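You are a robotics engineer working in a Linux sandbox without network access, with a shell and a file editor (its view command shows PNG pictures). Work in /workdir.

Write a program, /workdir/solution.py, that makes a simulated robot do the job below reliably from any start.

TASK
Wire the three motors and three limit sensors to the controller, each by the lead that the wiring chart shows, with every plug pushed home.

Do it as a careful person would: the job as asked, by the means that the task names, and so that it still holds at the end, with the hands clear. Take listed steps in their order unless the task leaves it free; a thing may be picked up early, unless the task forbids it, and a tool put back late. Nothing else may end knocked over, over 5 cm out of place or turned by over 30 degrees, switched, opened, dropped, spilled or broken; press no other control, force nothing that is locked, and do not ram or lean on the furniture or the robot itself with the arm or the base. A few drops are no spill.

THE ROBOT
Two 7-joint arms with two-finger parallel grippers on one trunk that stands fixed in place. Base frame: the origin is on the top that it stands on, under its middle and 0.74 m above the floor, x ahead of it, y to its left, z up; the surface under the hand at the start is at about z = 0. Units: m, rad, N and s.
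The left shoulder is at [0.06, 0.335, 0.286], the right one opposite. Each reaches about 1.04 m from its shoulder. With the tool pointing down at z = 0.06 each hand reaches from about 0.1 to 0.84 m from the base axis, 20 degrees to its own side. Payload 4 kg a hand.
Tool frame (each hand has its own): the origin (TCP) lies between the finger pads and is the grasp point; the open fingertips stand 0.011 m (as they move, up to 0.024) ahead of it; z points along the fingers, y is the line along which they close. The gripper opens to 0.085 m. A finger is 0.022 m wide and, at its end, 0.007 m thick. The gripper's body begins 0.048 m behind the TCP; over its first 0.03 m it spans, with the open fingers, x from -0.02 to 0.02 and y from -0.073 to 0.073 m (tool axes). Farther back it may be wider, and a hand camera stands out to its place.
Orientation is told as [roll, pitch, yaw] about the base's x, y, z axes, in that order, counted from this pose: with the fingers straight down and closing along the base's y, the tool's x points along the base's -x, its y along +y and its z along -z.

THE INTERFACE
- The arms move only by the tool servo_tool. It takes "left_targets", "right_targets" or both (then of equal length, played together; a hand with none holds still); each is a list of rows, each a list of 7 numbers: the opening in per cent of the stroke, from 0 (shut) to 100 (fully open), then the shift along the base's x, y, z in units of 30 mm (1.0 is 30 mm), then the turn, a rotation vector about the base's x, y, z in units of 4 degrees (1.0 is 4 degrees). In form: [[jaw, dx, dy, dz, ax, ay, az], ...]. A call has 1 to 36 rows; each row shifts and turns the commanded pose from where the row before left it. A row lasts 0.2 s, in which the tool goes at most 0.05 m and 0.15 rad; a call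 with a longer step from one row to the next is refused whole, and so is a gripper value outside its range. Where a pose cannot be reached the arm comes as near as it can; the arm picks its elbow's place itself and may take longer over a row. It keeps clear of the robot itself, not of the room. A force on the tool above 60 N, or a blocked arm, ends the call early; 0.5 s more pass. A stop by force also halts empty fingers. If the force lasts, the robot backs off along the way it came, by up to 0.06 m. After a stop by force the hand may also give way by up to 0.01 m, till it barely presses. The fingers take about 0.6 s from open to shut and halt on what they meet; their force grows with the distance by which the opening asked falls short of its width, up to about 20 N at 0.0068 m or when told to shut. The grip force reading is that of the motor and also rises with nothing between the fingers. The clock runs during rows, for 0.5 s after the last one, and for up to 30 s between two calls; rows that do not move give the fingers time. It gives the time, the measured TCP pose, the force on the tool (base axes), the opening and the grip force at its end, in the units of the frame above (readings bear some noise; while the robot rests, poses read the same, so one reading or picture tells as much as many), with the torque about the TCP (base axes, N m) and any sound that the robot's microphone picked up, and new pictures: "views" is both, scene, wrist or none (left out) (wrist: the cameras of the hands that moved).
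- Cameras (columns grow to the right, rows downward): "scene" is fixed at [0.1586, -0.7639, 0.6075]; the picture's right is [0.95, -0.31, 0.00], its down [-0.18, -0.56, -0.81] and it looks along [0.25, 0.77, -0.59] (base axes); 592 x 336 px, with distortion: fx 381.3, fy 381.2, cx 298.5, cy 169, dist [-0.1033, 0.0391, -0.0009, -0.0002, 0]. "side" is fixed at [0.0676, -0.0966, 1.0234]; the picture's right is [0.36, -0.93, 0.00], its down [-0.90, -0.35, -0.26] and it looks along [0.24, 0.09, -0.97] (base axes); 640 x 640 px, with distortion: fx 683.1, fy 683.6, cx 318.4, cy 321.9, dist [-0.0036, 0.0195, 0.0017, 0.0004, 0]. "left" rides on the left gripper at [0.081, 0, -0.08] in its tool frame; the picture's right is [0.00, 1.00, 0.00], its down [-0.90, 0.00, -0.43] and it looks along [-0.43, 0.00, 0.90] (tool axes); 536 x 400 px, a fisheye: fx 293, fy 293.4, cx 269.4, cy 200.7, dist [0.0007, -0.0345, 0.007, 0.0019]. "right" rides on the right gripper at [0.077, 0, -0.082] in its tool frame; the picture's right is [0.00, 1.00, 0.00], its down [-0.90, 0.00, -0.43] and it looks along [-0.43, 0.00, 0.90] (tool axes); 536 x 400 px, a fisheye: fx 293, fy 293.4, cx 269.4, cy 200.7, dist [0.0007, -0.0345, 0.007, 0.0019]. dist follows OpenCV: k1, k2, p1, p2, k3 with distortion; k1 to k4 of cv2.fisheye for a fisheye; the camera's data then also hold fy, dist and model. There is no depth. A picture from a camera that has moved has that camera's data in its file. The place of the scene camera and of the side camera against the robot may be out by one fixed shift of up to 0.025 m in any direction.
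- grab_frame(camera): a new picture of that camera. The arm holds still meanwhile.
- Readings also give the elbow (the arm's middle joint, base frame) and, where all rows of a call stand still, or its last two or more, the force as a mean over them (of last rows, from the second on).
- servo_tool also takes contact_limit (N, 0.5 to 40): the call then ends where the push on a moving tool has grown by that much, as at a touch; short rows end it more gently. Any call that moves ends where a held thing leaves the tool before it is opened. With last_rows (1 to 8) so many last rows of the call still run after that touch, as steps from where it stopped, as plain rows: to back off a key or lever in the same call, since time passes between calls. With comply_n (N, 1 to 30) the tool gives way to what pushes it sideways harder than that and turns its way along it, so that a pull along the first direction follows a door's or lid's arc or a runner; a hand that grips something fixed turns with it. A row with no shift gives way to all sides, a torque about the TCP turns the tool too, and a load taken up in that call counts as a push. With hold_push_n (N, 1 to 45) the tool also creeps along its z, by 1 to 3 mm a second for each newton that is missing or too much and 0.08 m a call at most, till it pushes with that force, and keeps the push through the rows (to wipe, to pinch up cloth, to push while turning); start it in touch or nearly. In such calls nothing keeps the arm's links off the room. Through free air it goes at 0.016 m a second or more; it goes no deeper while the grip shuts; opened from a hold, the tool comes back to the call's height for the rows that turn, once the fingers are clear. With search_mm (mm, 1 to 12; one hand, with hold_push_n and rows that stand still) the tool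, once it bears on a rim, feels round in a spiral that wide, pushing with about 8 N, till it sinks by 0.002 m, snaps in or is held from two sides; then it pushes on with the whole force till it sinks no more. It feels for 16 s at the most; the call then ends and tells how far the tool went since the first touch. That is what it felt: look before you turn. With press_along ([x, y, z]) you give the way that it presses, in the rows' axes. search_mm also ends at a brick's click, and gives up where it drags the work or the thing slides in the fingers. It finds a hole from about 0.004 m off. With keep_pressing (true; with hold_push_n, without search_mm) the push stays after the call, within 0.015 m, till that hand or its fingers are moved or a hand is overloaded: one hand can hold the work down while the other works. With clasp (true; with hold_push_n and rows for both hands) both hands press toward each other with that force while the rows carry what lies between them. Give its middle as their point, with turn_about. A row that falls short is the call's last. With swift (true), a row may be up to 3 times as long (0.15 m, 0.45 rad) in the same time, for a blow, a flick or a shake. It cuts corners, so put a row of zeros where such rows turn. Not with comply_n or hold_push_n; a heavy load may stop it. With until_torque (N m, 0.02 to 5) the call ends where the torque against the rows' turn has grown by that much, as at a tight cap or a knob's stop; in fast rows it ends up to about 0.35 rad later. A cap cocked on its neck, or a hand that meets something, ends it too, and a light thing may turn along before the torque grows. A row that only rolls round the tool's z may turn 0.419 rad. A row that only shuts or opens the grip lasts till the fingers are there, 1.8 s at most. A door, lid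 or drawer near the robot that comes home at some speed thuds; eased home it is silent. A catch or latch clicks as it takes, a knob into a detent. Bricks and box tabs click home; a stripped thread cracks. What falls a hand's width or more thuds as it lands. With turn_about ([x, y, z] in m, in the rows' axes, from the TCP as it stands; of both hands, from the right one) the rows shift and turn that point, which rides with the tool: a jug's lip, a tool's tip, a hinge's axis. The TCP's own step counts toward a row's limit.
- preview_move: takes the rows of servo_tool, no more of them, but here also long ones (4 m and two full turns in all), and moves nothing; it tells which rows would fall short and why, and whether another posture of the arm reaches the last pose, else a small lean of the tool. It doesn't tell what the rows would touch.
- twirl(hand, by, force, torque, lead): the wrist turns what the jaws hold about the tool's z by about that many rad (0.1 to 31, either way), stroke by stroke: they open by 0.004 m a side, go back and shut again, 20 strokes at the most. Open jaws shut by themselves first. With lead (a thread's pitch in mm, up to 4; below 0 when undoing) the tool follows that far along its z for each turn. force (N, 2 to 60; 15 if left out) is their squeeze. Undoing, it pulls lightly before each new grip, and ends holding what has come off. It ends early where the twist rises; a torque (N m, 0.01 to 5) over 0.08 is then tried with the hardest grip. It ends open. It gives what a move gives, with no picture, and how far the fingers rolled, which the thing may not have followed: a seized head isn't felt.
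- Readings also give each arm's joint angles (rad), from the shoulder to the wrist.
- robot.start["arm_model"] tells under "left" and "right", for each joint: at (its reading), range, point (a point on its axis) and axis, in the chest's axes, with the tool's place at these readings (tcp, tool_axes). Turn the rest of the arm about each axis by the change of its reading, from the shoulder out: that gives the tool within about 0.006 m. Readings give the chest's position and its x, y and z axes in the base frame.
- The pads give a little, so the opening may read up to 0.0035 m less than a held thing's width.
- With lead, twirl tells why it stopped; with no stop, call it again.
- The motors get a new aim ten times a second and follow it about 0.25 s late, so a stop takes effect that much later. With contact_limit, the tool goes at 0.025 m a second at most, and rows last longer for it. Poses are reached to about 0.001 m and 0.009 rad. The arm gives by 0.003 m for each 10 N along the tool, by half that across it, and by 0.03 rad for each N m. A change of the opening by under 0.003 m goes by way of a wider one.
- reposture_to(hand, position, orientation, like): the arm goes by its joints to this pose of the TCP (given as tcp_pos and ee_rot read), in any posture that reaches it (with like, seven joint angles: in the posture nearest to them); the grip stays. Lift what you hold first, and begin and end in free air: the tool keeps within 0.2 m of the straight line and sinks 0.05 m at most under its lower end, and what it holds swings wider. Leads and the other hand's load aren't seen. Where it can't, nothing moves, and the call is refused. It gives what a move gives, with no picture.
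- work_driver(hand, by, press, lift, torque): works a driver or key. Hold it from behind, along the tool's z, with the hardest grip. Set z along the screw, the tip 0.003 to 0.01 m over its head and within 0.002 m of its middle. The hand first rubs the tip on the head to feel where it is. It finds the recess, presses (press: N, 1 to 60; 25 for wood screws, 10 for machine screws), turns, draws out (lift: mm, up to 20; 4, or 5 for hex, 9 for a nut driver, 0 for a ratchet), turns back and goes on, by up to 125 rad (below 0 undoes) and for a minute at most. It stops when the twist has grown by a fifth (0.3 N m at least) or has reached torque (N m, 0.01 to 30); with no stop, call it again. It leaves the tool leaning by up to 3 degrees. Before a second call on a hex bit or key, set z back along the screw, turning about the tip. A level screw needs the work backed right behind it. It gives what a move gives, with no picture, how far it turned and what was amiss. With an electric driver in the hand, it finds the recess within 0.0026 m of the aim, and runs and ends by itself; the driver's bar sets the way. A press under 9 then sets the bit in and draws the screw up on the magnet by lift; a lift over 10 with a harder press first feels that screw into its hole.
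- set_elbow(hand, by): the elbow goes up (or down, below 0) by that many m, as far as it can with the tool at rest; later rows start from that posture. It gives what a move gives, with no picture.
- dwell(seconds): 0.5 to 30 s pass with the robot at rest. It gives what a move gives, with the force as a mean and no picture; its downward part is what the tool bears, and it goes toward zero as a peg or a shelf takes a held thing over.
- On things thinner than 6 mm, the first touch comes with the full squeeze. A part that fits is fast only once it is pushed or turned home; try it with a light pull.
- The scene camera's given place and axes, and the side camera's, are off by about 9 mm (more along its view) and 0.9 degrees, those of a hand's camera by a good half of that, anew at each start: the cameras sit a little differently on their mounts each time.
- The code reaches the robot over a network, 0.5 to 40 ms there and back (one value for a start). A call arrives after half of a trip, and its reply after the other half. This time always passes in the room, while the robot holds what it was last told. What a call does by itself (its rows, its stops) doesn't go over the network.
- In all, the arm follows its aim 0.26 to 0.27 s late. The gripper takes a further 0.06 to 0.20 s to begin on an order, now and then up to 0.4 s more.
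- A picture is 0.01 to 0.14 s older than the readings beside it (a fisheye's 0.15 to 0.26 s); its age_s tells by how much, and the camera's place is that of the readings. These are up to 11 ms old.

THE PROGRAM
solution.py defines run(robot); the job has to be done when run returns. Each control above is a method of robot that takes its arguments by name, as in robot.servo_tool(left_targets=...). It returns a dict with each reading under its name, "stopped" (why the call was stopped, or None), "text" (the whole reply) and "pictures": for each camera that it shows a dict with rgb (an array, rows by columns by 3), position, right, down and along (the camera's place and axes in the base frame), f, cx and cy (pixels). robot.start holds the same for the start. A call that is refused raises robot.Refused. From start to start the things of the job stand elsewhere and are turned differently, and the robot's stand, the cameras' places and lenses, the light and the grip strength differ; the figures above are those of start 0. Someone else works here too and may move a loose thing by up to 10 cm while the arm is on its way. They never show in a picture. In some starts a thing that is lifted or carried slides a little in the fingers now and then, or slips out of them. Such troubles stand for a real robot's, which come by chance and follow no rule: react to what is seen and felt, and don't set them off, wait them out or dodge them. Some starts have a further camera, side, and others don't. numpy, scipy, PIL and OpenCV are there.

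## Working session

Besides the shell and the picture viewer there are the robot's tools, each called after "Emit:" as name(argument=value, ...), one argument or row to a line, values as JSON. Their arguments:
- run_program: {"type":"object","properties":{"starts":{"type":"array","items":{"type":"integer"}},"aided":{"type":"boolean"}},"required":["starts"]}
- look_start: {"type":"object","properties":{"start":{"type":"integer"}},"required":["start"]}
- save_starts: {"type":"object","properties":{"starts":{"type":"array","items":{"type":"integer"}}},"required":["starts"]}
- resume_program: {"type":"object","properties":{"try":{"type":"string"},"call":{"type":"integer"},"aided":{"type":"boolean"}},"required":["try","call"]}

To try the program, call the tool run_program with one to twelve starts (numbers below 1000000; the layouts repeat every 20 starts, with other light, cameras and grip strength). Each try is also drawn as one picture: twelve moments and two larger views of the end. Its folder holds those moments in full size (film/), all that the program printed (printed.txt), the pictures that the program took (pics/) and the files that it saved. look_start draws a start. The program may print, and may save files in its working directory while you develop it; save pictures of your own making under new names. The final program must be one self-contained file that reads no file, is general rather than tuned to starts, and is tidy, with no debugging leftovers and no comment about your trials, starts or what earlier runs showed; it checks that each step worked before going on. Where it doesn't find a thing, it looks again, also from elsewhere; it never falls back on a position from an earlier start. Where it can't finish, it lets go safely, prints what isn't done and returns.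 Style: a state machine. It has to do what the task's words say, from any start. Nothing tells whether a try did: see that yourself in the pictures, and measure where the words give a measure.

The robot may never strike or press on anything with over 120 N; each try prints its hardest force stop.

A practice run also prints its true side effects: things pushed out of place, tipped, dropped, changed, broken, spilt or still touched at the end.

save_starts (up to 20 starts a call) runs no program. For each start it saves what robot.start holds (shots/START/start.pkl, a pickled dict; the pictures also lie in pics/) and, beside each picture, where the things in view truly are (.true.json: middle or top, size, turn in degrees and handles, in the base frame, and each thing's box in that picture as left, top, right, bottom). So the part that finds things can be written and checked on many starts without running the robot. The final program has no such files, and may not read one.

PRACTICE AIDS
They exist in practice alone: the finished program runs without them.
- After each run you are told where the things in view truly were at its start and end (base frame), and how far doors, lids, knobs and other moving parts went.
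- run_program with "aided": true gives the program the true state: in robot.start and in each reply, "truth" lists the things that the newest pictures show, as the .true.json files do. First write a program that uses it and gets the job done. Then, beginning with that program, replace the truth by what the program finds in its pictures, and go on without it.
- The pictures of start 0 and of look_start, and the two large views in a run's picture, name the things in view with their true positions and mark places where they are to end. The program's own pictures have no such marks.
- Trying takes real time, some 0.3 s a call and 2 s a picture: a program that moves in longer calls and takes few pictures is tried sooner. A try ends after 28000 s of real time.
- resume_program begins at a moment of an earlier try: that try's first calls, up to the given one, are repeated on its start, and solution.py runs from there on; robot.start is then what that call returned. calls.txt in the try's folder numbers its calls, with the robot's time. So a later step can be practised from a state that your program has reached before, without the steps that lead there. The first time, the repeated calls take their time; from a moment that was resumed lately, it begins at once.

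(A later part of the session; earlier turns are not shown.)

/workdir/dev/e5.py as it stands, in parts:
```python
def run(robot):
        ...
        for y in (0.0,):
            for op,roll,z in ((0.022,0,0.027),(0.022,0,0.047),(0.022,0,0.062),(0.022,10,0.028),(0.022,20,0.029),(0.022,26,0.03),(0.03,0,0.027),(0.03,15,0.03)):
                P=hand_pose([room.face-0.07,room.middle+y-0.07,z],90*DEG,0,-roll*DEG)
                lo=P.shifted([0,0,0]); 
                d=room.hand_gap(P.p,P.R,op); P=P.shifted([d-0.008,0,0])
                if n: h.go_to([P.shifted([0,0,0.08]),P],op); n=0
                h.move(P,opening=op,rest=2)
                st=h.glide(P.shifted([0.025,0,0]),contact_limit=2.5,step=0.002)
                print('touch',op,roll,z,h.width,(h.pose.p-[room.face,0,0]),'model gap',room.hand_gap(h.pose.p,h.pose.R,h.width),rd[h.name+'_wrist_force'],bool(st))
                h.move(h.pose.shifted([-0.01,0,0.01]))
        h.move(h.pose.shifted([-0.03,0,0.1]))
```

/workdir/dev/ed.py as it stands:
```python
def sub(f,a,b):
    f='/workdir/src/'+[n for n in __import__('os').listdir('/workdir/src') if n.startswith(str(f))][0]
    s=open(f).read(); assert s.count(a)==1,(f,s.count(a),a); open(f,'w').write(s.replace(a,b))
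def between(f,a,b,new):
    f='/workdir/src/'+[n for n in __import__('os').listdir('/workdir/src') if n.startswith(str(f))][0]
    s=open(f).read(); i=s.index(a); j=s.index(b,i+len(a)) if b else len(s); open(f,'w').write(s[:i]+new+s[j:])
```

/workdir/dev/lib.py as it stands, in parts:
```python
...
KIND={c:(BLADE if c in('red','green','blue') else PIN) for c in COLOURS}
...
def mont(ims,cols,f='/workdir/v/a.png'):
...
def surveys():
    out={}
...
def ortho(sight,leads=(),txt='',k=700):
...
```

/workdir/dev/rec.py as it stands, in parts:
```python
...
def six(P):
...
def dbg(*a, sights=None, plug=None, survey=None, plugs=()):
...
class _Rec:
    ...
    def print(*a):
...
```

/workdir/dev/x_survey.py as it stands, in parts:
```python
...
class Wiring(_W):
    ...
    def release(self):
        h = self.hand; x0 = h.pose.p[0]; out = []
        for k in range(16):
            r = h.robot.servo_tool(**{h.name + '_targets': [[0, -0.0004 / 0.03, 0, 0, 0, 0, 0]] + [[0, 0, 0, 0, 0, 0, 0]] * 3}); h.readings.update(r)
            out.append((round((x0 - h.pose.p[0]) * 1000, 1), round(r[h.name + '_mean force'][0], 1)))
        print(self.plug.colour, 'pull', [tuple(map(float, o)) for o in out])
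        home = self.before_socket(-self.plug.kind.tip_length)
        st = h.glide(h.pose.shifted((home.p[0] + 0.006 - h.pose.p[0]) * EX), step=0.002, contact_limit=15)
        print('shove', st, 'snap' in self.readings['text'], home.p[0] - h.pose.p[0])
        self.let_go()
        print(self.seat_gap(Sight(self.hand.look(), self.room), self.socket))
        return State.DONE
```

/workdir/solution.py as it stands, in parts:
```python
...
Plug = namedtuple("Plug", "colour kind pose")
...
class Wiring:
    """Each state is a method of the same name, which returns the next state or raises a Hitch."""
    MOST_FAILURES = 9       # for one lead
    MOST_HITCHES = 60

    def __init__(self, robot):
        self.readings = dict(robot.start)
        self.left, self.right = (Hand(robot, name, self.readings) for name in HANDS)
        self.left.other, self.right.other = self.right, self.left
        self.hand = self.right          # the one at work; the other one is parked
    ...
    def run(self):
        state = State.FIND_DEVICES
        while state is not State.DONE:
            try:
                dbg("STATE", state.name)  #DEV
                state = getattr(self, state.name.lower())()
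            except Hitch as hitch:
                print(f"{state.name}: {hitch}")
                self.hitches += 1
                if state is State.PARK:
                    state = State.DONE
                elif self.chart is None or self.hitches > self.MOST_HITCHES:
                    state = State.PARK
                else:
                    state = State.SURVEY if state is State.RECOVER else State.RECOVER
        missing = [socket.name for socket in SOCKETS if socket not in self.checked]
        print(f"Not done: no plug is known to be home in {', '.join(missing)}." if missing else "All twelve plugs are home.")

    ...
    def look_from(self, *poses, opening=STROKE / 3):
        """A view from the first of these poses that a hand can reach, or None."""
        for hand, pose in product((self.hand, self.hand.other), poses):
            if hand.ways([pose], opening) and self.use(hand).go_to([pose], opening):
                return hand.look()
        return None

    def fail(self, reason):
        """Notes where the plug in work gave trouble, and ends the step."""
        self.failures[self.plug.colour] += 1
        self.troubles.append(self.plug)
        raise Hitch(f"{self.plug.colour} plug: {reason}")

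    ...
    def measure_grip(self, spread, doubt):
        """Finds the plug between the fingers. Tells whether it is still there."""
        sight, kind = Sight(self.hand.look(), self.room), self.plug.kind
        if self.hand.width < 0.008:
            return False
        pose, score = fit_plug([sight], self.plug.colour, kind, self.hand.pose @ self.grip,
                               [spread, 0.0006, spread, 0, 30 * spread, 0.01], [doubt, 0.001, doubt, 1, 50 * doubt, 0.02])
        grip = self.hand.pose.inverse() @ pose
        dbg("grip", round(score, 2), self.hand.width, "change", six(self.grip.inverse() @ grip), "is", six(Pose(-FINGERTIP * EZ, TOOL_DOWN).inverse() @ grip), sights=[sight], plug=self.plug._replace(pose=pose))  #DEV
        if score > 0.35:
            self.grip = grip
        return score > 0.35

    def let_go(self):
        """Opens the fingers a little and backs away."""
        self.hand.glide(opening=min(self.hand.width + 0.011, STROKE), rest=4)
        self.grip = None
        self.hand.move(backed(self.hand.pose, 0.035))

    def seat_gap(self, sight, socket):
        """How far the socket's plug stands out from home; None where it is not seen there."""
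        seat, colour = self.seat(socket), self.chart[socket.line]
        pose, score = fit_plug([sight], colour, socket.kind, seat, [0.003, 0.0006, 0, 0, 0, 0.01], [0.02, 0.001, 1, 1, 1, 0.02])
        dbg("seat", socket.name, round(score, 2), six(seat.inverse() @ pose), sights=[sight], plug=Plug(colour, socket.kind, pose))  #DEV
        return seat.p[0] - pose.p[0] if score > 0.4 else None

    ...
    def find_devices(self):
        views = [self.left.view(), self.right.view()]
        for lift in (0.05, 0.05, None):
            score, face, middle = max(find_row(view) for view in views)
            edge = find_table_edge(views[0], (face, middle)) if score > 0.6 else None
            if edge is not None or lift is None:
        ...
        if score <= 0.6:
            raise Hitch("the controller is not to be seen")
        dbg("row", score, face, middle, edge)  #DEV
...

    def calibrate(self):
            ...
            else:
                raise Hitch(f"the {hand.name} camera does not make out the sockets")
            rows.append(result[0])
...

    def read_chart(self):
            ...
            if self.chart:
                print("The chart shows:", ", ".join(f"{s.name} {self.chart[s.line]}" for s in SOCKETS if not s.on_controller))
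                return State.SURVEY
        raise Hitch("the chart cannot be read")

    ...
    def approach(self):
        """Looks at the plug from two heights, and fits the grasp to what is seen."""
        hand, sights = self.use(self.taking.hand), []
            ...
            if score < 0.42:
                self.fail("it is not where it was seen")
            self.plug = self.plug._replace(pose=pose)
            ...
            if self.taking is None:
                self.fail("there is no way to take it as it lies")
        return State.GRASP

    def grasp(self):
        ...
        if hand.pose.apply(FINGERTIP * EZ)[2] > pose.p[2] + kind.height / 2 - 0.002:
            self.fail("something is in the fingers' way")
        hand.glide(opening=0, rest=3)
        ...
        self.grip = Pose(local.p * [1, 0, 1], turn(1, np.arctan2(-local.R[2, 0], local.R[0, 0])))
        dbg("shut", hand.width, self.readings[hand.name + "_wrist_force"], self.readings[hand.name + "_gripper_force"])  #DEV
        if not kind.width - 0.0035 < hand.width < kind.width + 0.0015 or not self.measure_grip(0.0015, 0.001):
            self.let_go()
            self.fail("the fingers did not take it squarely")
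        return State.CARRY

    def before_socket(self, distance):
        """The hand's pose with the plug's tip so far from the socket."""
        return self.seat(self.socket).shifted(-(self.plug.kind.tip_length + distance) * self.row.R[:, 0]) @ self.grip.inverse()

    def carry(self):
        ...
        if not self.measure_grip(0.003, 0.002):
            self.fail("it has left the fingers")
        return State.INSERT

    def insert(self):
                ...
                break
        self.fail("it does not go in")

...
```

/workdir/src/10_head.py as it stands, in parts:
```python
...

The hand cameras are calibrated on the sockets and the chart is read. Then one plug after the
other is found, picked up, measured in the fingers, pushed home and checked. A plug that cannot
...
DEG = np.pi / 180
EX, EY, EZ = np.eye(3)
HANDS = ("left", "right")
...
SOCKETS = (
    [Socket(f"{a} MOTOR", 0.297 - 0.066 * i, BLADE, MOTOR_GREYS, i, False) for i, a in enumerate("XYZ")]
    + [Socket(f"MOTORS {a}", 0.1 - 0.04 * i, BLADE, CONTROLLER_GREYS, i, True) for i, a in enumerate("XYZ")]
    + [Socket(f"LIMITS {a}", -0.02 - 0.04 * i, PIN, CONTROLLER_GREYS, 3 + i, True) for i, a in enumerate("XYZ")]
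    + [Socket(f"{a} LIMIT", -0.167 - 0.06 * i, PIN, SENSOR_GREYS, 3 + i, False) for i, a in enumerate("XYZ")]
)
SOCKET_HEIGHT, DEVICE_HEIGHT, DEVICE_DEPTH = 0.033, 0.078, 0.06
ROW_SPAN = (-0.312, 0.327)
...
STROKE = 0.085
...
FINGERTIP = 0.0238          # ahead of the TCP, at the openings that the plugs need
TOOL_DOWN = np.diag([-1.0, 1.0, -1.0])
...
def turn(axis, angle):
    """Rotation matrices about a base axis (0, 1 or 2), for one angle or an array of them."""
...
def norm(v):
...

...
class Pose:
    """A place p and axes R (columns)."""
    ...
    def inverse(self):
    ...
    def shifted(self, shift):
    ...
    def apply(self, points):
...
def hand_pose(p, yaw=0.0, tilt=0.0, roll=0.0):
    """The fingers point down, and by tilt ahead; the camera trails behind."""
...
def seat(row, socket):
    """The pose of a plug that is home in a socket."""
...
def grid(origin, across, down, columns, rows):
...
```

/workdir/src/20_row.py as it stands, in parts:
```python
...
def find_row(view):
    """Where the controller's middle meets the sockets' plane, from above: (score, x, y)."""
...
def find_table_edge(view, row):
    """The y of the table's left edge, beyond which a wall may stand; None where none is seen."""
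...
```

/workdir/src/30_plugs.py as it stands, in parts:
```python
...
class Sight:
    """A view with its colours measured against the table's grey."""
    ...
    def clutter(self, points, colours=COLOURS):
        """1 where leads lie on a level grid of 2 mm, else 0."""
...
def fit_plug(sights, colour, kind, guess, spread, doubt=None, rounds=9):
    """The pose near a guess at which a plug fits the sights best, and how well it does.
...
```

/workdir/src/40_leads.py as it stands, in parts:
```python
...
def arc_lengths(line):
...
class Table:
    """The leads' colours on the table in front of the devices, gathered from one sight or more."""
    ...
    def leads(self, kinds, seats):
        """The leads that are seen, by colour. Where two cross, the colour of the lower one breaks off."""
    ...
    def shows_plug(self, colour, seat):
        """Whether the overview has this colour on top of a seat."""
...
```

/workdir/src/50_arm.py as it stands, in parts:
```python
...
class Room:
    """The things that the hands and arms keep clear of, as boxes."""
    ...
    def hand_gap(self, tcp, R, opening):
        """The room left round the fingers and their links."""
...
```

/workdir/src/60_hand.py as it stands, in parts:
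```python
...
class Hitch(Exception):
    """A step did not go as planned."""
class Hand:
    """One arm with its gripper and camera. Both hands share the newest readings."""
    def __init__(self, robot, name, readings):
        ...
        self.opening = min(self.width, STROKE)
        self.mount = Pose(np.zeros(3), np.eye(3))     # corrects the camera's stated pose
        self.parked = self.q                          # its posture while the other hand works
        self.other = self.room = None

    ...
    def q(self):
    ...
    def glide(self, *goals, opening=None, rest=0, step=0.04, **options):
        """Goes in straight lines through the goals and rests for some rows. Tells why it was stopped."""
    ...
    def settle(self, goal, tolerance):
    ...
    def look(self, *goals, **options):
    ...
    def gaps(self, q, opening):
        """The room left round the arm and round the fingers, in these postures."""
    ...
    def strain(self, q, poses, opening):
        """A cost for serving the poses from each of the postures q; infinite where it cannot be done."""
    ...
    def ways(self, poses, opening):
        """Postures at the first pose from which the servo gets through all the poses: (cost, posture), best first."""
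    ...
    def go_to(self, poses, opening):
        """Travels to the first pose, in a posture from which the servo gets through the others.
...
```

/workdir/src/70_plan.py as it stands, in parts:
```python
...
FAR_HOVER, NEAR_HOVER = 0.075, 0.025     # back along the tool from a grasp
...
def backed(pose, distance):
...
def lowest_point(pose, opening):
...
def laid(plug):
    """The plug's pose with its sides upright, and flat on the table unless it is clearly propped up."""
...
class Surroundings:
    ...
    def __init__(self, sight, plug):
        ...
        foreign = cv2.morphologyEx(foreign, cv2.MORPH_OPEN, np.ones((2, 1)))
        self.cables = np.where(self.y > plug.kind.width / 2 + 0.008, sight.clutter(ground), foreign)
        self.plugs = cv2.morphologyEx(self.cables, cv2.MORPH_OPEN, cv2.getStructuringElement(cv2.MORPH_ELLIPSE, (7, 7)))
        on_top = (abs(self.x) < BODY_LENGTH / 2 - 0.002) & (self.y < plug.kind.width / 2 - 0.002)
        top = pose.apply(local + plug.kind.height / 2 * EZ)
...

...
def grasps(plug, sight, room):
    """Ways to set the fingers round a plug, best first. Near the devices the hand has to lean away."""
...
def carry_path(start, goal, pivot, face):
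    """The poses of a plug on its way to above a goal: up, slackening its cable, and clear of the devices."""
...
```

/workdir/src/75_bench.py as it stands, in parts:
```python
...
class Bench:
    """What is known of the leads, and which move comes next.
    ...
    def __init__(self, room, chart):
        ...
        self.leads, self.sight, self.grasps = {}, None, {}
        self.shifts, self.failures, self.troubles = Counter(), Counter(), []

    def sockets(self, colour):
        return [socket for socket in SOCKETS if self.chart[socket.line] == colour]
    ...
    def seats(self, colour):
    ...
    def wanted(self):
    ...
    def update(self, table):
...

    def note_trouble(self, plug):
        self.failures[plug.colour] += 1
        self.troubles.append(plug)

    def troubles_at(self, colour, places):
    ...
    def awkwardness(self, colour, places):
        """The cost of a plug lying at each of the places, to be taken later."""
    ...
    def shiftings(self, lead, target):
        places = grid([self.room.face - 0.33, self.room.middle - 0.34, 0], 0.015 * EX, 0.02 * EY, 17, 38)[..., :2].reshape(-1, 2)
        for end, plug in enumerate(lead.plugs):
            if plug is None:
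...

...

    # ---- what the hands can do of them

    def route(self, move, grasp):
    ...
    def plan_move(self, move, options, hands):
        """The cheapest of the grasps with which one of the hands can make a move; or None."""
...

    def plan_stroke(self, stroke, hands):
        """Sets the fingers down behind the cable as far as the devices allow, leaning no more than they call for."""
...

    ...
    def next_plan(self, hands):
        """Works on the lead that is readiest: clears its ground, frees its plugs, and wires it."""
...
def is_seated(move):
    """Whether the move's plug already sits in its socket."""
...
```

```bash
cd /workdir/dev; nproc; cat > t18.py <<'E'
from lib import *
import lib
ims=[]
for s,v in surveys().items():
    t=time.time(); sight=v[int(sys.argv[1])]; T=Table(sight); T.add(sight,KIND); t1=time.time()-t
    L=list(T.leads(KIND,{c:[] for c in KIND}).values()); print(s,round(t1,1),round(time.time()-t-t1,1),[(l.colour[0],round(arc_lengths(l.line)[-1],2),sum(p is not None for p in l.plugs)) for l in L])
    ims.append(ortho(sight,L,str(s))[0])
mont(ims[:12],3); mont(ims[12:],3,'/workdir/v/b.png')
E
python3 t18.py 0
```

```text
2
0 2.3 0.3 [('r', np.float64(0.41), 2), ('y', np.float64(0.42), 2), ('g', np.float64(0.41), 2), ('b', np.float64(0.41), 2), ('p', np.float64(0.41), 2), ('w', np.float64(0.42), 2)]
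1 2.0 0.3 [('r', np.float64(0.41), 2), ('y', np.float64(0.41), 2), ('g', np.float64(0.41), 2), ('b', np.float64(0.41), 2), ('p', np.float64(0.42), 2), ('w', np.float64(0.42), 2)]
2 1.7 0.3 [('r', np.float64(0.42), 2), ('y', np.float64(0.42), 2), ('g', np.float64(0.41), 2), ('b', np.float64(0.41), 2), ('p', np.float64(0.42), 2), ('w', np.float64(0.41), 2)]
3 1.9 0.5 [('r', np.float64(0.43), 2), ('y', np.float64(0.41), 2), ('g', np.float64(0.42), 2), ('b', np.float64(0.42), 2), ('p', np.float64(0.42), 2), ('w', np.float64(0.43), 2)]
4 3.5 0.5 [('r', np.float64(0.41), 2), ('y', np.float64(0.43), 2), ('g', np.float64(0.41), 2), ('b', np.float64(0.41), 2), ('p', np.float64(0.42), 2), ('w', np.float64(0.43), 2)]
5 2.5 0.5 [('r', np.float64(0.43), 2), ('y', np.float64(0.4), 2), ('g', np.float64(0.41), 2), ('b', np.float64(0.42), 2), ('p', np.float64(0.41), 2), ('w', np.float64(0.42), 2)]
6 3.7 0.5 [('r', np.float64(0.41), 2), ('y', np.float64(0.41), 2), ('g', np.float64(0.41), 2), ('b', np.float64(0.41), 2), ('p', np.float64(0.41), 2), ('w', np.float64(0.43), 2)]
7 3.6 0.5 [('r', np.float64(0.41), 2), ('y', np.float64(0.42), 2), ('g', np.float64(0.42), 2), ('b', np.float64(0.43), 2), ('p', np.float64(0.41), 2), ('w', np.float64(0.43), 2)]
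8 2.5 0.4 [('r', np.float64(0.42), 2), ('y', np.float64(0.42), 2), ('g', np.float64(0.42), 2), ('b', np.float64(0.42), 2), ('p', np.float64(0.42), 2), ('w', np.float64(0.43), 2)]
9 3.5 0.4 [('r', np.float64(0.42), 2), ('y', np.float64(0.4), 2), ('g', np.float64(0.42), 2), ('b', np.float64(0.43), 2), ('p', np.float64(0.43), 2), ('w', np.float64(0.42), 2)]
10 3.4 0.5 [('r', np.float64(0.41), 2), ('y', np.float64(0.42), 2), ('g', np.float64(0.42), 2), ('b', np.float64(0.42), 2), ('p', np.float64(0.42), 2), ('w', np.float64(0.42), 2)]
11 3.7 0.5 [('r', np.float64(0.42), 2), ('y', np.float64(0.42), 2), ('g', np.float64(0.42), 2), ('b', np.float64(0.42), 2), ('p', np.float64(0.41), 2), ('w', np.float64(0.42), 2)]
12 2.0 0.4 [('r', np.float64(0.42), 2), ('y', np.float64(0.42), 2), ('g', np.float64(0.42), 2), ('b', np.float64(0.43), 2), ('p', np.float64(0.41), 2), ('w', np.float64(0.43), 2)]
13 2.8 0.5 [('r', np.float64(0.41), 2), ('y', np.float64(0.43), 2), ('g', np.float64(0.42), 2), ('b', np.float64(0.43), 2), ('p', np.float64(0.42), 2), ('w', np.float64(0.42), 2)]
14 2.5 0.5 [('r', np.float64(0.42), 2), ('y', np.float64(0.42), 2), ('g', np.float64(0.41), 2), ('b', np.float64(0.43), 2), ('p', np.float64(0.41), 2), ('w', np.float64(0.42), 2)]
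15 3.2 0.5 [('r', np.float64(0.43), 2), ('y', np.float64(0.4), 2), ('g', np.float64(0.41), 2), ('b', np.float64(0.41), 2), ('p', np.float64(0.42), 2), ('w', np.float64(0.42), 2)]
16 2.3 0.4 [('r', np.float64(0.42), 2), ('y', np.float64(0.41), 2), ('g', np.float64(0.42), 2), ('b', np.float64(0.41), 2), ('p', np.float64(0.41), 2), ('w', np.float64(0.43), 2)]
17 2.8 0.4 [('r', np.float64(0.41), 2), ('y', np.float64(0.42), 2), ('g', np.float64(0.42), 2), ('b', np.float64(0.41), 2), ('p', np.float64(0.42), 2), ('w', np.float64(0.42), 2)]
18 2.8 0.5 [('r', np.float64(0.41), 2), ('y', np.float64(0.42), 2), ('g', np.float64(0.41), 2), ('b', np.float64(0.42), 2), ('p', np.float64(0.42), 2), ('w', np.float64(0.42), 2)]
19 2.9 0.4 [('r', np.float64(0.42), 2), ('y', np.float64(0.4), 2), ('g', np.float64(0.43), 2), ('b', np.float64(0.42), 2), ('p', np.float64(0.42), 2), ('w', np.float64(0.43), 2)]
```

View /workdir/v/a.png

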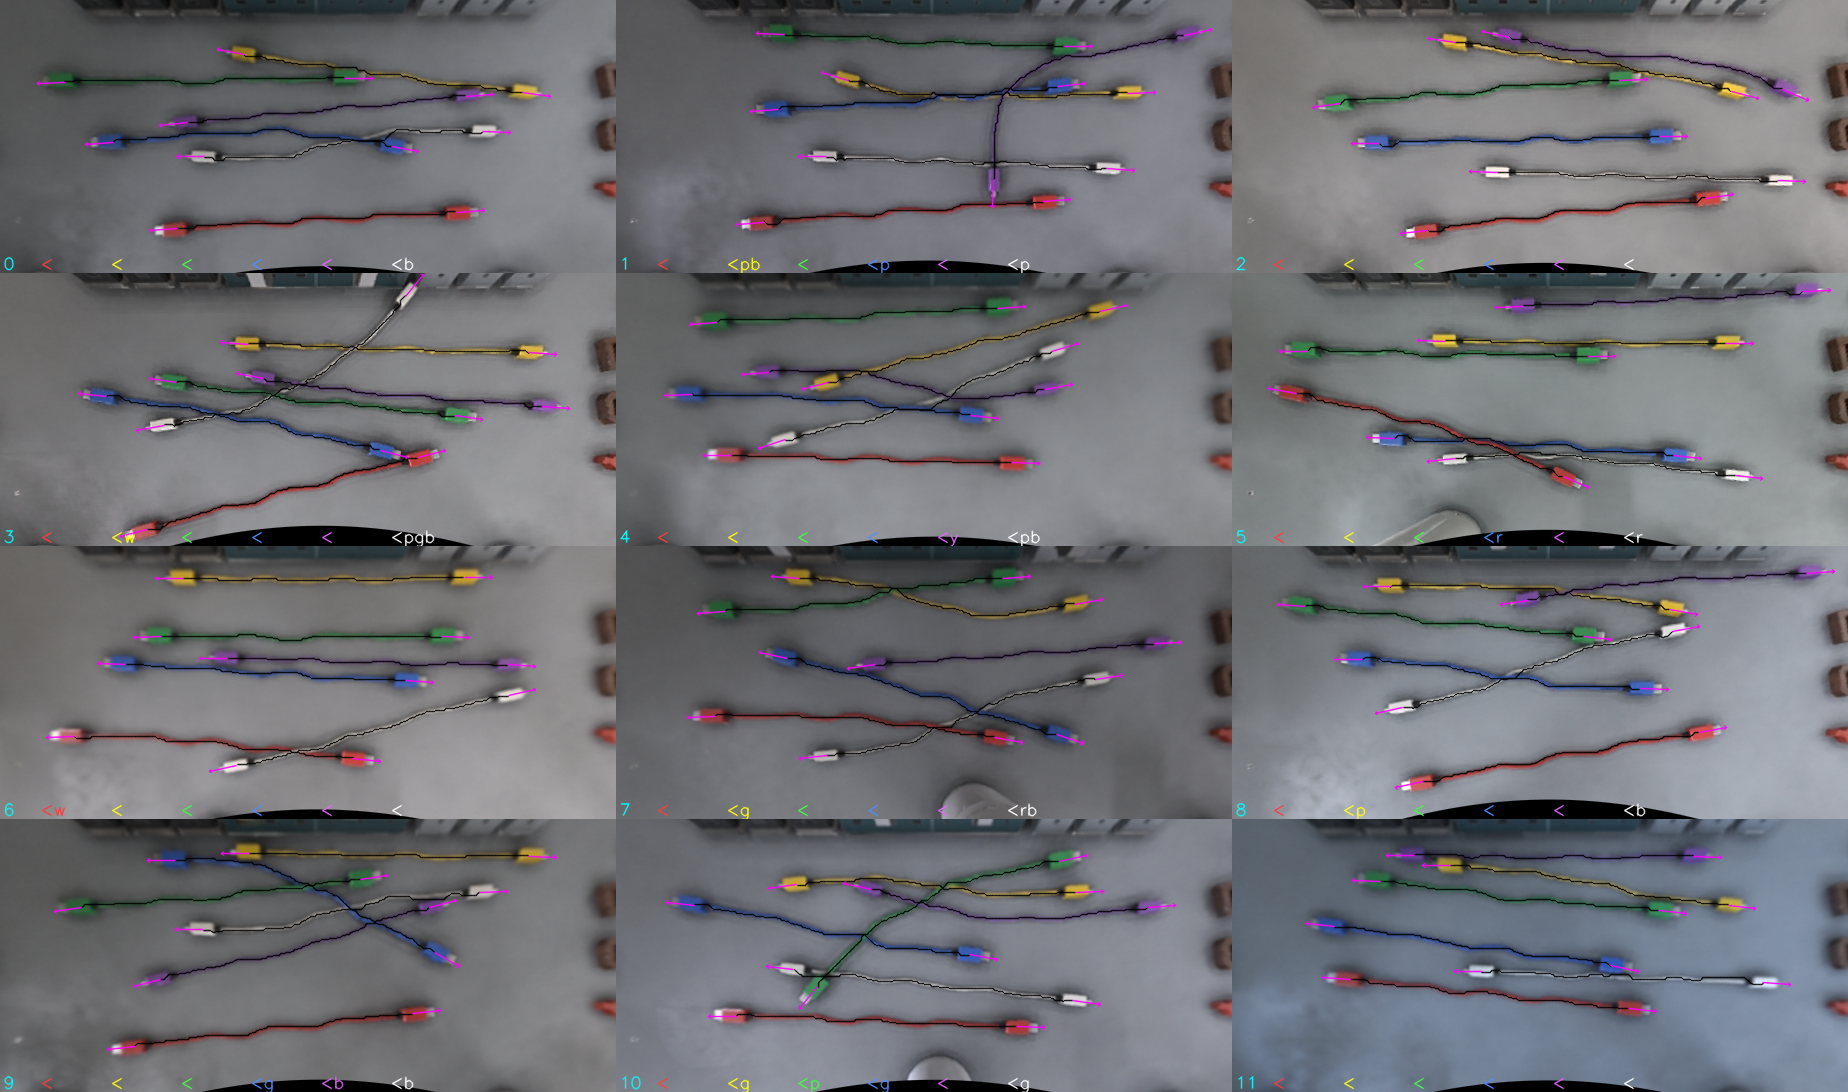

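View /workdir/v/b.png

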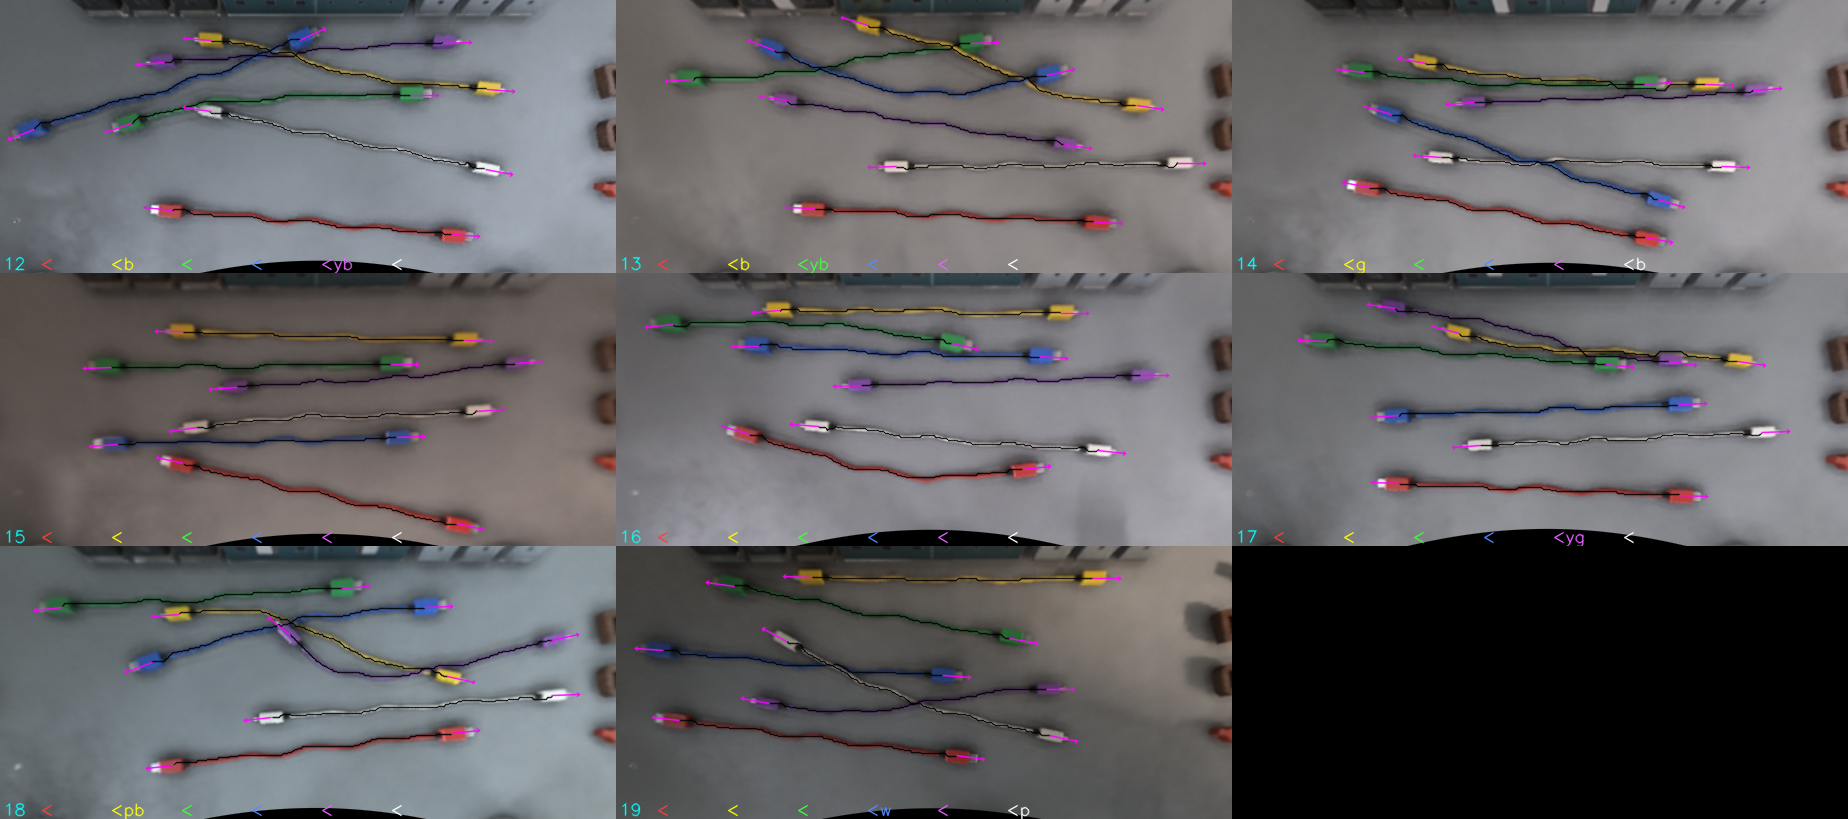

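```bash
cd /workdir; cp src/80_job.py dev/old_80_job.py; cat > src/80_job.py <<'E'
# ---------------------------------------------------------------- the state machine

class State(Enum):
    (FIND_DEVICES, CALIBRATE, READ_CHART, SURVEY, CHOOSE, RAKE, APPROACH, GRASP, PUT_DOWN, CARRY, INSERT,
     PUSH_HOME, RELEASE, VERIFY, RECOVER, PARK, DONE) = range(17)


class Wiring:
    """Each state is a method of the same name, which returns the next state or raises a Hitch."""
    MOST_HITCHES, MOST_PUSHES = 60, 2
    SHORT = 0.0008          # a plug that is seen to stand out farther is not home

    def __init__(self, robot):
        self.readings = dict(robot.start)
        self.left, self.right = (Hand(robot, name, self.readings) for name in HANDS)
        self.left.other, self.right.other = self.right, self.left
        self.hand = self.right                  # the one at work; the other one is parked
        self.room = self.bench = self.plan = None
        self.grip = None                        # the held plug's pose in the tool frame
        self.gaps, self.doubts = {}, []         # by socket, as seen since something was last moved; sockets to look at
        self.hitches, self.pushes = Counter(), Counter()

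    def run(self):
        state = State.FIND_DEVICES
        while state is not State.DONE:
            try:
                dbg("STATE", state.name)  #DEV
                state = getattr(self, state.name.lower())()
            except Hitch as hitch:
                print(f"{state.name}: {hitch}")
                state = self.after_hitch(state)
        missing = [socket.name for socket in SOCKETS if not self.is_home(socket)]
        print(f"Not done: no plug is known to be home in {', '.join(missing)}." if missing else "All twelve plugs are home.")

    def after_hitch(self, state):
        self.hitches[state] += 1
        if state is State.PARK:
            return State.DONE
        if self.bench is None:
            return state if self.hitches[state] < 3 else State.PARK
        if sum(self.hitches.values()) > self.MOST_HITCHES:
            return State.PARK
        if state is State.PUT_DOWN and self.plan.move.cost == np.inf:
            self.grip = None
        return State.SURVEY if state is State.RECOVER else State.RECOVER

    # ---- what the states share

    @property
    def plug(self):
        return self.plan.move.plug

    def is_home(self, socket):
        return self.gaps.get(socket) is not None and self.gaps[socket] < self.SHORT

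    def set_room(self, room):
        self.room = self.left.room = self.right.room = room

    def use(self, hand):
        if hand is not self.hand:
            self.hand.park()
            self.hand = hand
        return hand

    def look_from(self, *poses, opening=STROKE / 3):
        """A view from the first of these poses that a hand can reach, or None."""
        for hand, pose in product((self.hand, self.hand.other), poses):
            if hand.ways([pose], opening) and self.use(hand).go_to([pose], opening):
                return hand.look()
        return None

    def fail(self, reason, times=1):
        """Notes where the plug in work gave trouble, and ends the step."""
        self.bench.note_trouble(self.plug, times)
        raise Hitch(f"{self.plug.colour} plug: {reason}")

    def hover(self, distance):
        grasp = self.plan.grasp
        if not self.use(self.plan.hand).go_to([backed(grasp.pose, distance)] + self.plan.poses[1:], grasp.opening):
            self.fail("the arm finds no way to it")

    def measure_grip(self, spread, doubt):
        """Finds the plug between the fingers. Tells whether it is still there."""
        sight, kind = Sight(self.hand.look(), self.room), self.plug.kind
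        if self.hand.width < 0.008:
            return False
        pose, score = fit_plug([sight], self.plug.colour, kind, self.hand.pose @ self.grip,
                               [spread, 0.0006, spread, 0, 30 * spread, 0.01], [doubt, 0.001, doubt, 1, 50 * doubt, 0.02])
        grip = self.hand.pose.inverse() @ pose
        dbg("grip", round(score, 2), self.hand.width, "change", six(self.grip.inverse() @ grip), "is", six(Pose(-FINGERTIP * EZ, TOOL_DOWN).inverse() @ grip), sights=[sight], plug=self.plug._replace(pose=pose))  #DEV
        if score > 0.35:
            self.grip = grip
        return score > 0.35

    def path_to(self, goal):
        """The hand's poses that take the held plug to above a goal."""
        path = carry_path(self.hand.pose @ self.grip, goal, self.plan.move.pivot, self.room.face)
        return [pose @ self.grip.inverse() for pose in path]

    def haul(self, poses):
        """Carries the plug; slowly, and stopping at a pull, where its lead may be caught."""
        guard = {"contact_limit": 4} if self.bench.may_snag(self.plug.colour) else {}
        try:
            self.hand.move(*poses, step=0.025, **guard)
        except Hitch as hitch:
            self.fail(hitch)
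        dbg("hauled", guard, self.hand.width, self.readings[self.hand.name + "_wrist_force"])  #DEV

    def before_socket(self, distance):
        """The hand's pose with the plug's tip so far from the socket."""
        front = Pose(-(self.plug.kind.tip_length + distance) * EX, np.eye(3))
        return seat(self.hand.row, self.plan.move.socket) @ front @ self.grip.inverse()

    def let_go(self):
        """Opens the fingers a little and backs away."""
        self.hand.glide(opening=min(self.hand.width + 0.011, STROKE), rest=4)
        self.grip = None
        self.hand.move(backed(self.hand.pose, 0.035))

    def seat_gap(self, sight, socket):
        """How far the socket's plug stands out from home; None where it is not seen there."""
        home, colour = seat(self.hand.row, socket), self.bench.chart[socket.line]
        pose, score = fit_plug([sight], colour, socket.kind, home, [0.003, 0.0006, 0, 0, 0, 0.01], [0.02, 0.001, 1, 1, 1, 0.02])
        dbg("seat", socket.name, round(score, 2), six(home.inverse() @ pose), sights=[sight], plug=Plug(colour, socket.kind, pose))  #DEV
        return home.p[0] - pose.p[0] if score > 0.4 else None

    # ---- the states that get ready

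    def find_devices(self):
        lift = 0.04 * self.hitches[State.FIND_DEVICES]
        views = [hand.look(hand.pose.shifted(lift * EZ)) if lift else hand.view() for hand in (self.left, self.right)]
        score, face, middle = max(find_row(view) for view in views)
        if score < 0.6:
            raise Hitch("the controller is not to be seen")
        edge = find_table_edge(views[0], (face, middle)) or middle + ROW_SPAN[1] + 0.1
        dbg("row", score, face, middle, edge)  #DEV
        self.set_room(Room(face, middle, edge, [hand.arm.shoulder[:2] for hand in (self.left, self.right)]))
        self.left.parked, self.right.parked = self.left.q, self.right.q
        self.hand = self.left if middle > 0.1 else self.right
        return State.CALIBRATE

    def calibrate(self):
        """Each hand looks at the sockets from three sides."""
        room = self.room
        for hand in [hand for hand in (self.hand.other, self.hand) if hand.row is None]:
            y, pictures = np.clip(0.3 * hand.arm.shoulder[1], room.middle - 0.22, room.middle + 0.2), []
            for back, turned in ((0.06, 35), (0.08, 22), (0.05, 15)):
                poses = [hand_pose([room.face - back, y - 0.04 * side, 0.08 + 0.02 * abs(side)], side * turned * DEG, 12 * DEG)
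                         for side in (-1, 0, 1)]
                if hand.row is None and self.use(hand).go_to(poses, STROKE):
                    pictures += [hand.look(pose).picture for pose in poses]
                    hand.row, hand.mount = calibrate(pictures, room) or (None, hand.mount)
            if hand.row is None:
                raise Hitch(f"the {hand.name} camera does not make out the sockets")
            dbg("calibrated", hand.name, six(hand.row), six(hand.mount))  #DEV
        self.set_room(Room(*self.hand.row.p[:2], room.edge, room.columns))
        return State.READ_CHART

    def read_chart(self):
        for back, aside, height, tilt in ((0.02, 0, 0.2, 30), (0, 0.02, 0.33, 10), (0.03, 0.02, 0.25, 35)):
            pose = hand_pose([self.room.face - back, self.room.middle + aside, height], 0, tilt * DEG)
            view = self.look_from(pose, opening=STROKE)
            chart = view and read_chart(view, self.room)
            if chart:
                print("The chart shows:", ", ".join(f"{s.name} {chart[s.line]}" for s in SOCKETS if not s.on_controller))
                self.bench = Bench(self.room, chart)
                return State.SURVEY
        raise Hitch("the chart cannot be read")

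    # ---- the states that decide

    def survey(self):
        """Looks at the leads from above, and from elsewhere while some are missing."""
        room, bench, table = self.room, self.bench, None
        if not bench.wanted():
            self.doubts = [socket for socket in SOCKETS if socket not in self.gaps]
            return State.VERIFY if self.doubts else State.PARK
        sought = bench.wanted()
        for back, aside, height in ((0.17, 0, 0.35), (0.12, 0.17, 0.22), (0.12, -0.17, 0.22), (0.24, 0.15, 0.3), (0.24, -0.15, 0.3)):
            place = [room.face - back, room.middle + aside, height]
            view = sought and self.look_from(*[hand_pose(place, yaw * DEG) for yaw in (0, 15, -15)])
            if view:
                sight = Sight(view, room)
                table = table or Table(sight)
                table.add(sight, {colour: bench.kinds[colour] for colour in sought})
                bench.update(table)
                dbg("survey", [(c[0], round(arc_lengths(l.line)[-1], 2), sum(p is not None for p in l.plugs), "".join(o[0] for o in l.covers)) for c, l in bench.leads.items()], survey=sight, leads=bench.leads.values())  #DEV
                self.doubts = [socket for socket in SOCKETS if socket in room.filled and socket not in self.gaps
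                               and not table.shows_plug(bench.chart[socket.line], seat(room.row, socket))]
                if self.doubts:
                    return State.VERIFY
                sought = bench.missing()
        if table is None:
            raise Hitch("neither hand gets a view of the table")
        return State.CHOOSE

    def choose(self):
        self.plan = self.bench.next_plan((self.hand, self.hand.other))
        if self.plan is None:
            self.bench.note_impasse()
            self.gaps, self.doubts = {}, SOCKETS
            return State.VERIFY
        dbg("plan", self.plan.hand.name, round(self.plan.cost, 1), plan=self.plan)  #DEV
        return State.RAKE if isinstance(self.plan.move, Stroke) else State.APPROACH

    def verify(self):
        """Looks at the sockets in doubt from near by, and takes up a plug that is not quite home."""
        room, bench = self.room, self.bench
        for socket, yaw in product(self.doubts, (0, 25, -25)):
            if self.is_home(socket) or (yaw and socket not in room.filled and self.gaps.get(socket) is None):
                continue
            group = SOCKETS[SOCKETS.index(socket) // 3 * 3:][:3]
            place = seat(room.row, socket if yaw else group[1]).p + [-0.02, 0, 0.1]
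            view = self.look_from(hand_pose(place, yaw * DEG, 10 * DEG), opening=STROKE)
            for other in [other for other in group if view and not self.is_home(other)]:
                gap = self.seat_gap(Sight(view, room), other)
                if gap is not None or other is socket:
                    self.gaps[other] = self.gaps.get(other) if gap is None else gap
        for socket in self.doubts:
            if self.gaps.setdefault(socket, None) is None and socket in room.filled:
                print(f"{socket.name}: its plug has come out")
                room.filled.remove(socket)
        room.filled |= {socket for socket, gap in self.gaps.items() if gap is not None}
        for socket, gap in self.gaps.items():
            if gap is not None and gap >= self.SHORT and self.pushes[socket] < self.MOST_PUSHES:
                self.pushes[socket] += 1
                self.plan = bench.plan_push(socket, gap, (self.hand, self.hand.other))
                if self.plan:
                    return State.APPROACH
        return State.SURVEY

    # ---- the states that handle a lead

    def rake(self):
        """Sets the shut fingers down behind a cable and draws it aside."""
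        hand, (above, down, end, _) = self.use(self.plan.hand), self.plan.poses
        self.bench.shifts[self.plan.move.colour] += 1
        self.gaps = {}
        if not hand.go_to(self.plan.poses, 0):
            raise Hitch("the arm finds no way to the cable")
        hand.move(backed(down, 0.02), rest=2)
        hand.settle(backed(down, 0.02), 0.001)
        touched = hand.glide(down.shifted(-0.002 * EZ), step=0.0025, contact_limit=2.5)
        dbg("rake down", touched, six(down.inverse() @ hand.pose), lowest_point(hand.pose, 0), self.readings[hand.name + "_wrist_force"])  #DEV
        hand.glide(hand.pose.shifted(end.p - down.p), step=0.012, hold_push_n=2, press_along=[0, 0, -1])
        dbg("raked", six(end.inverse() @ hand.pose), self.readings[hand.name + "_wrist_force"])  #DEV
        hand.move(hand.pose.shifted(0.05 * EZ))
        return State.SURVEY

    def approach(self):
        """Looks at the plug from two heights, and fits the grasp to what is seen."""
        sights = []
        for distance, spread in ((FAR_HOVER, [0.004, 0.004, 0, 0, 0, 0.1]), (NEAR_HOVER, [0.003, 0.003, 0.002, 0.05, 0.06, 0.08])):
            self.hover(distance)
            sights.append(Sight(self.hand.look(), self.room))
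            pose, score = fit_plug(sights, self.plug.colour, self.plug.kind, self.plug.pose, spread)
            dbg("close", round(score, 2), six(self.plug.pose.inverse() @ pose), six(pose), sights=sights, plug=self.plug._replace(pose=pose))  #DEV
            if score < 0.42:
                self.fail("it is not where it was seen")
            move = self.plan.move._replace(plug=self.plug._replace(pose=pose))
            plan = self.bench.plan_move(move, grasps(move.plug, sights[0], self.room), [self.hand])
            if plan is None:
                self.fail("there is no way to take it as it lies", 2)
            self.plan = plan
        return State.GRASP

    def grasp(self):
        hand, grasp, kind, pose = self.hand, self.plan.grasp, self.plug.kind, laid(self.plug)
        self.gaps = {}
        self.hover(NEAR_HOVER)
        hand.settle(backed(grasp.pose, NEAR_HOVER), 0.0008)
        touched = hand.glide(grasp.pose, step=0.0028, rest=1, contact_limit=4)
        dbg("down", round(grasp.cost, 1), grasp.opening, six(pose.inverse() @ grasp.pose @ Pose(FINGERTIP * EZ, TOOL_DOWN)), "err", six(grasp.pose.inverse() @ hand.pose), "low", lowest_point(hand.pose, hand.width), bool(touched))  #DEV
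        if touched and hand.pose.apply(FINGERTIP * EZ)[2] > pose.p[2] + kind.height / 2 - 0.002:
            self.fail("something is in the fingers' way")
        hand.glide(opening=0, rest=3)
        local = hand.pose.inverse() @ pose
        self.grip = Pose(local.p * [1, 0, 1], turn(1, np.arctan2(-local.R[2, 0], local.R[0, 0])))
        dbg("shut", hand.width, self.readings[hand.name + "_wrist_force"], self.readings[hand.name + "_gripper_force"])  #DEV
        if not kind.width - 0.0035 < hand.width < kind.width + 0.0022 or not self.measure_grip(0.0015, 0.001):
            self.let_go()
            self.fail("the fingers did not take it squarely")
        if self.plan.move.socket is None:
            return State.PUT_DOWN
        return State.PUSH_HOME if is_seated(self.plan.move) else State.CARRY

    def put_down(self):
        hand, goal = self.hand, self.plan.move.goal
        self.bench.shifts[self.plug.colour] += 1
        down = goal.shifted(0.002 * EZ) @ self.grip.inverse()
        down = down.shifted(max(0.003 - lowest_point(down, self.plug.kind.width), 0) * EZ)
        self.haul(self.path_to(goal) + [down.shifted(0.015 * EZ)])
        hand.glide(down, step=0.003, contact_limit=3)
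        self.let_go()
        return State.SURVEY

    def carry(self):
        self.haul(self.path_to(self.before_socket(0.007) @ self.grip))
        if not self.measure_grip(0.003, 0.002):
            self.fail("it has left the fingers")
        return State.INSERT

    def insert(self):
        """Presses the plug in, feeling for the opening, till it clicks or is in."""
        hand, kind = self.hand, self.plug.kind
        for search in (4, 6, 8):
            home = self.before_socket(-kind.tip_length)
            if self.room.hand_gap(home.p, home.R, kind.width) < 0.001:
                break
            hand.move(self.before_socket(0.005))
            hand.settle(self.before_socket(0.004), 0.0007)
            aim = hand.pose  #DEV
            hand.glide(rest=5, hold_push_n=15, press_along=hand.row.R[:, 0].tolist(), search_mm=search)
            clicked, short = "snap" in self.readings["text"], home.p[0] - hand.pose.p[0]
            dbg("pressed", clicked, "short", round(short * 1000, 1), "moved", six(Pose(hand.pose.p - aim.p, hand.pose.R @ aim.R.T)), self.readings[hand.name + "_wrist_force"], self.readings["stopped"])  #DEV
            if clicked or short < 0.003:
                return State.RELEASE if clicked else State.PUSH_HOME
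            hand.move(hand.pose.shifted((self.before_socket(0.008).p[0] - hand.pose.p[0]) * EX))
            if not self.measure_grip(0.003, 0.003):
                break
        self.fail("it does not go in")

    def push_home(self):
        for force, rows in ((20, 8), (1, 4)):
            self.hand.glide(rest=rows, hold_push_n=force, press_along=self.hand.row.R[:, 0].tolist())
            dbg("pushed", force, six(self.hand.pose), self.readings[self.hand.name + "_wrist_force"])  #DEV
        return State.RELEASE

    def release(self):
        socket = self.plan.move.socket
        self.let_go()
        self.room.filled.add(socket)
        gap = self.seat_gap(Sight(self.hand.look(), self.room), socket)
        if gap is None or gap >= self.SHORT:
            self.bench.failures[self.plug.colour] += 1
            self.doubts = [socket]
            return State.VERIFY
        print(f"{socket.name}: {self.plug.colour} plug in")
        return State.SURVEY

    # ---- the states that wind up

    def recover(self):
        """Gets the hand empty and up. A plug that is still held is laid down near by."""
        hand = self.hand
        if self.grip is not None and hand.width > 0.008:
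            for goal in self.bench.refuges(self.plan.move, hand.pose @ self.grip):
                poses = [hand.pose, *self.path_to(goal), goal @ self.grip.inverse()]
                if np.isfinite(hand.strain(hand.q[None], poses, hand.width)[0]):
                    self.plan = self.plan._replace(move=self.plan.move._replace(cost=np.inf, goal=goal, socket=None))
                    return State.PUT_DOWN
        if hand.opening == 0:
            self.let_go()
        hand.glide(backed(hand.pose, max(0.1 - hand.pose.p[2], 0)))
        return State.SURVEY

    def park(self):
        if self.hand.opening == 0:
            self.let_go()
        if self.room:
            self.hand.park()
        return State.DONE


def run(robot):
    Wiring(robot).run()
E
cd dev; python3 - <<'E'
from ed import *
sub(60,"        self.mount = Pose(np.zeros(3), np.eye(3))     # corrects the camera's stated pose\n","        self.mount = Pose(np.zeros(3), np.eye(3))     # corrects the camera's stated pose\n        self.row = None                               # the sockets' pose, as this camera has it\n")
sub(70,"""        self.cables = np.where(self.y > plug.kind.width / 2 + 0.008, sight.clutter(ground), foreign)
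""","""        self.cables = np.where(self.y > plug.kind.width / 2 + 0.008, sight.clutter(ground), foreign)
        self.cables *= pose.p[2] < SOCKET_HEIGHT - 0.006        # a plug in a socket is above them all
""")
sub(75,"""        self.shifts, self.failures, self.troubles = Counter(), Counter(), []
""","""        self.shifts, self.failures, self.troubles = Counter(), Counter(), []
        self.places = grid([room.face - 0.33, room.middle - 0.34], 0.015 * EX[:2], 0.02 * EY[:2], 17, 38).reshape(-1, 2)
""")
sub(75,"""    def note_trouble(self, plug):
        self.failures[plug.colour] += 1
        self.troubles.append(plug)
""","""    def missing(self):
        \"\"\"The leads to be wired of which no loose plug is seen.\"\"\"
        return [colour for colour in self.wanted() if colour not in self.leads or not any(self.leads[colour].plugs)]

    def may_snag(self, colour):
        return any(self.seats(other) for other in self.leads[colour].covers)

    def note_trouble(self, plug, times):
        self.failures[plug.colour] += 1
        self.troubles += [plug] * times

    def note_impasse(self):
        \"\"\"Gives all plugs a new chance, which counts against their leads.\"\"\"
        self.failures.update(3 * self.wanted())
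        self.shifts, self.troubles = Counter(), []
""")
sub(75,"""        places = grid([self.room.face - 0.33, self.room.middle - 0.34, 0], 0.015 * EX, 0.02 * EY, 17, 38)[..., :2].reshape(-1, 2)
        for end""","""        places = self.places
        for end""")
sub(75,"""    # ---- what the hands can do of them
""","""    def refuges(self, move, held):
        \"\"\"Poses near by in which a held plug can be laid down, best first.\"\"\"
        costs = (self.awkwardness(move.plug.colour, self.places) + 20 * norm(self.places - held.p[:2])
                 + 40 * (norm(self.places - move.pivot) - norm(held.p[:2] - move.pivot)).clip(0))
        return [Pose([*self.places[i], move.plug.kind.height / 2], turn(2, held.yaw)) for i in np.argsort(costs)[:30]]

    # ---- what the hands can do of them
""")
sub(75,"""    def plan_stroke(self""","""    def plan_push(self, socket, gap, hands):
        \"\"\"Takes hold of a plug that stands out from its socket by a gap.\"\"\"
        goal = seat(self.room.row, socket)
        plug = Plug(self.chart[socket.line], socket.kind, goal.shifted(-gap * EX))
        return self.plan_move(Move(0, plug, goal, socket, goal.p[:2] - [0.3, 0]), grasps(plug, self.sight, self.room), hands)

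    def plan_stroke(self""")
E
grep -n "filled" ../src/*.py
```

```text
../src/50_arm.py:130:        self.filled = set()     # the sockets with a plug in them
../src/50_arm.py:134:                 for s in self.filled]
../src/75_bench.py:30:        return [socket for socket in self.sockets(colour) if socket not in self.room.filled]
../src/75_bench.py:33:        return [seat(self.room.row, socket) for socket in self.sockets(colour) if socket in self.room.filled]
../src/80_job.py:188:                self.doubts = [socket for socket in SOCKETS if socket in room.filled and socket not in self.gaps
../src/80_job.py:210:            if self.is_home(socket) or (yaw and socket not in room.filled and self.gaps.get(socket) is None):
../src/80_job.py:220:            if self.gaps.setdefault(socket, None) is None and socket in room.filled:
../src/80_job.py:222:                room.filled.remove(socket)
../src/80_job.py:223:        room.filled |= {socket for socket, gap in self.gaps.items() if gap is not None}
../src/80_job.py:332:        self.room.filled.add(socket)
```

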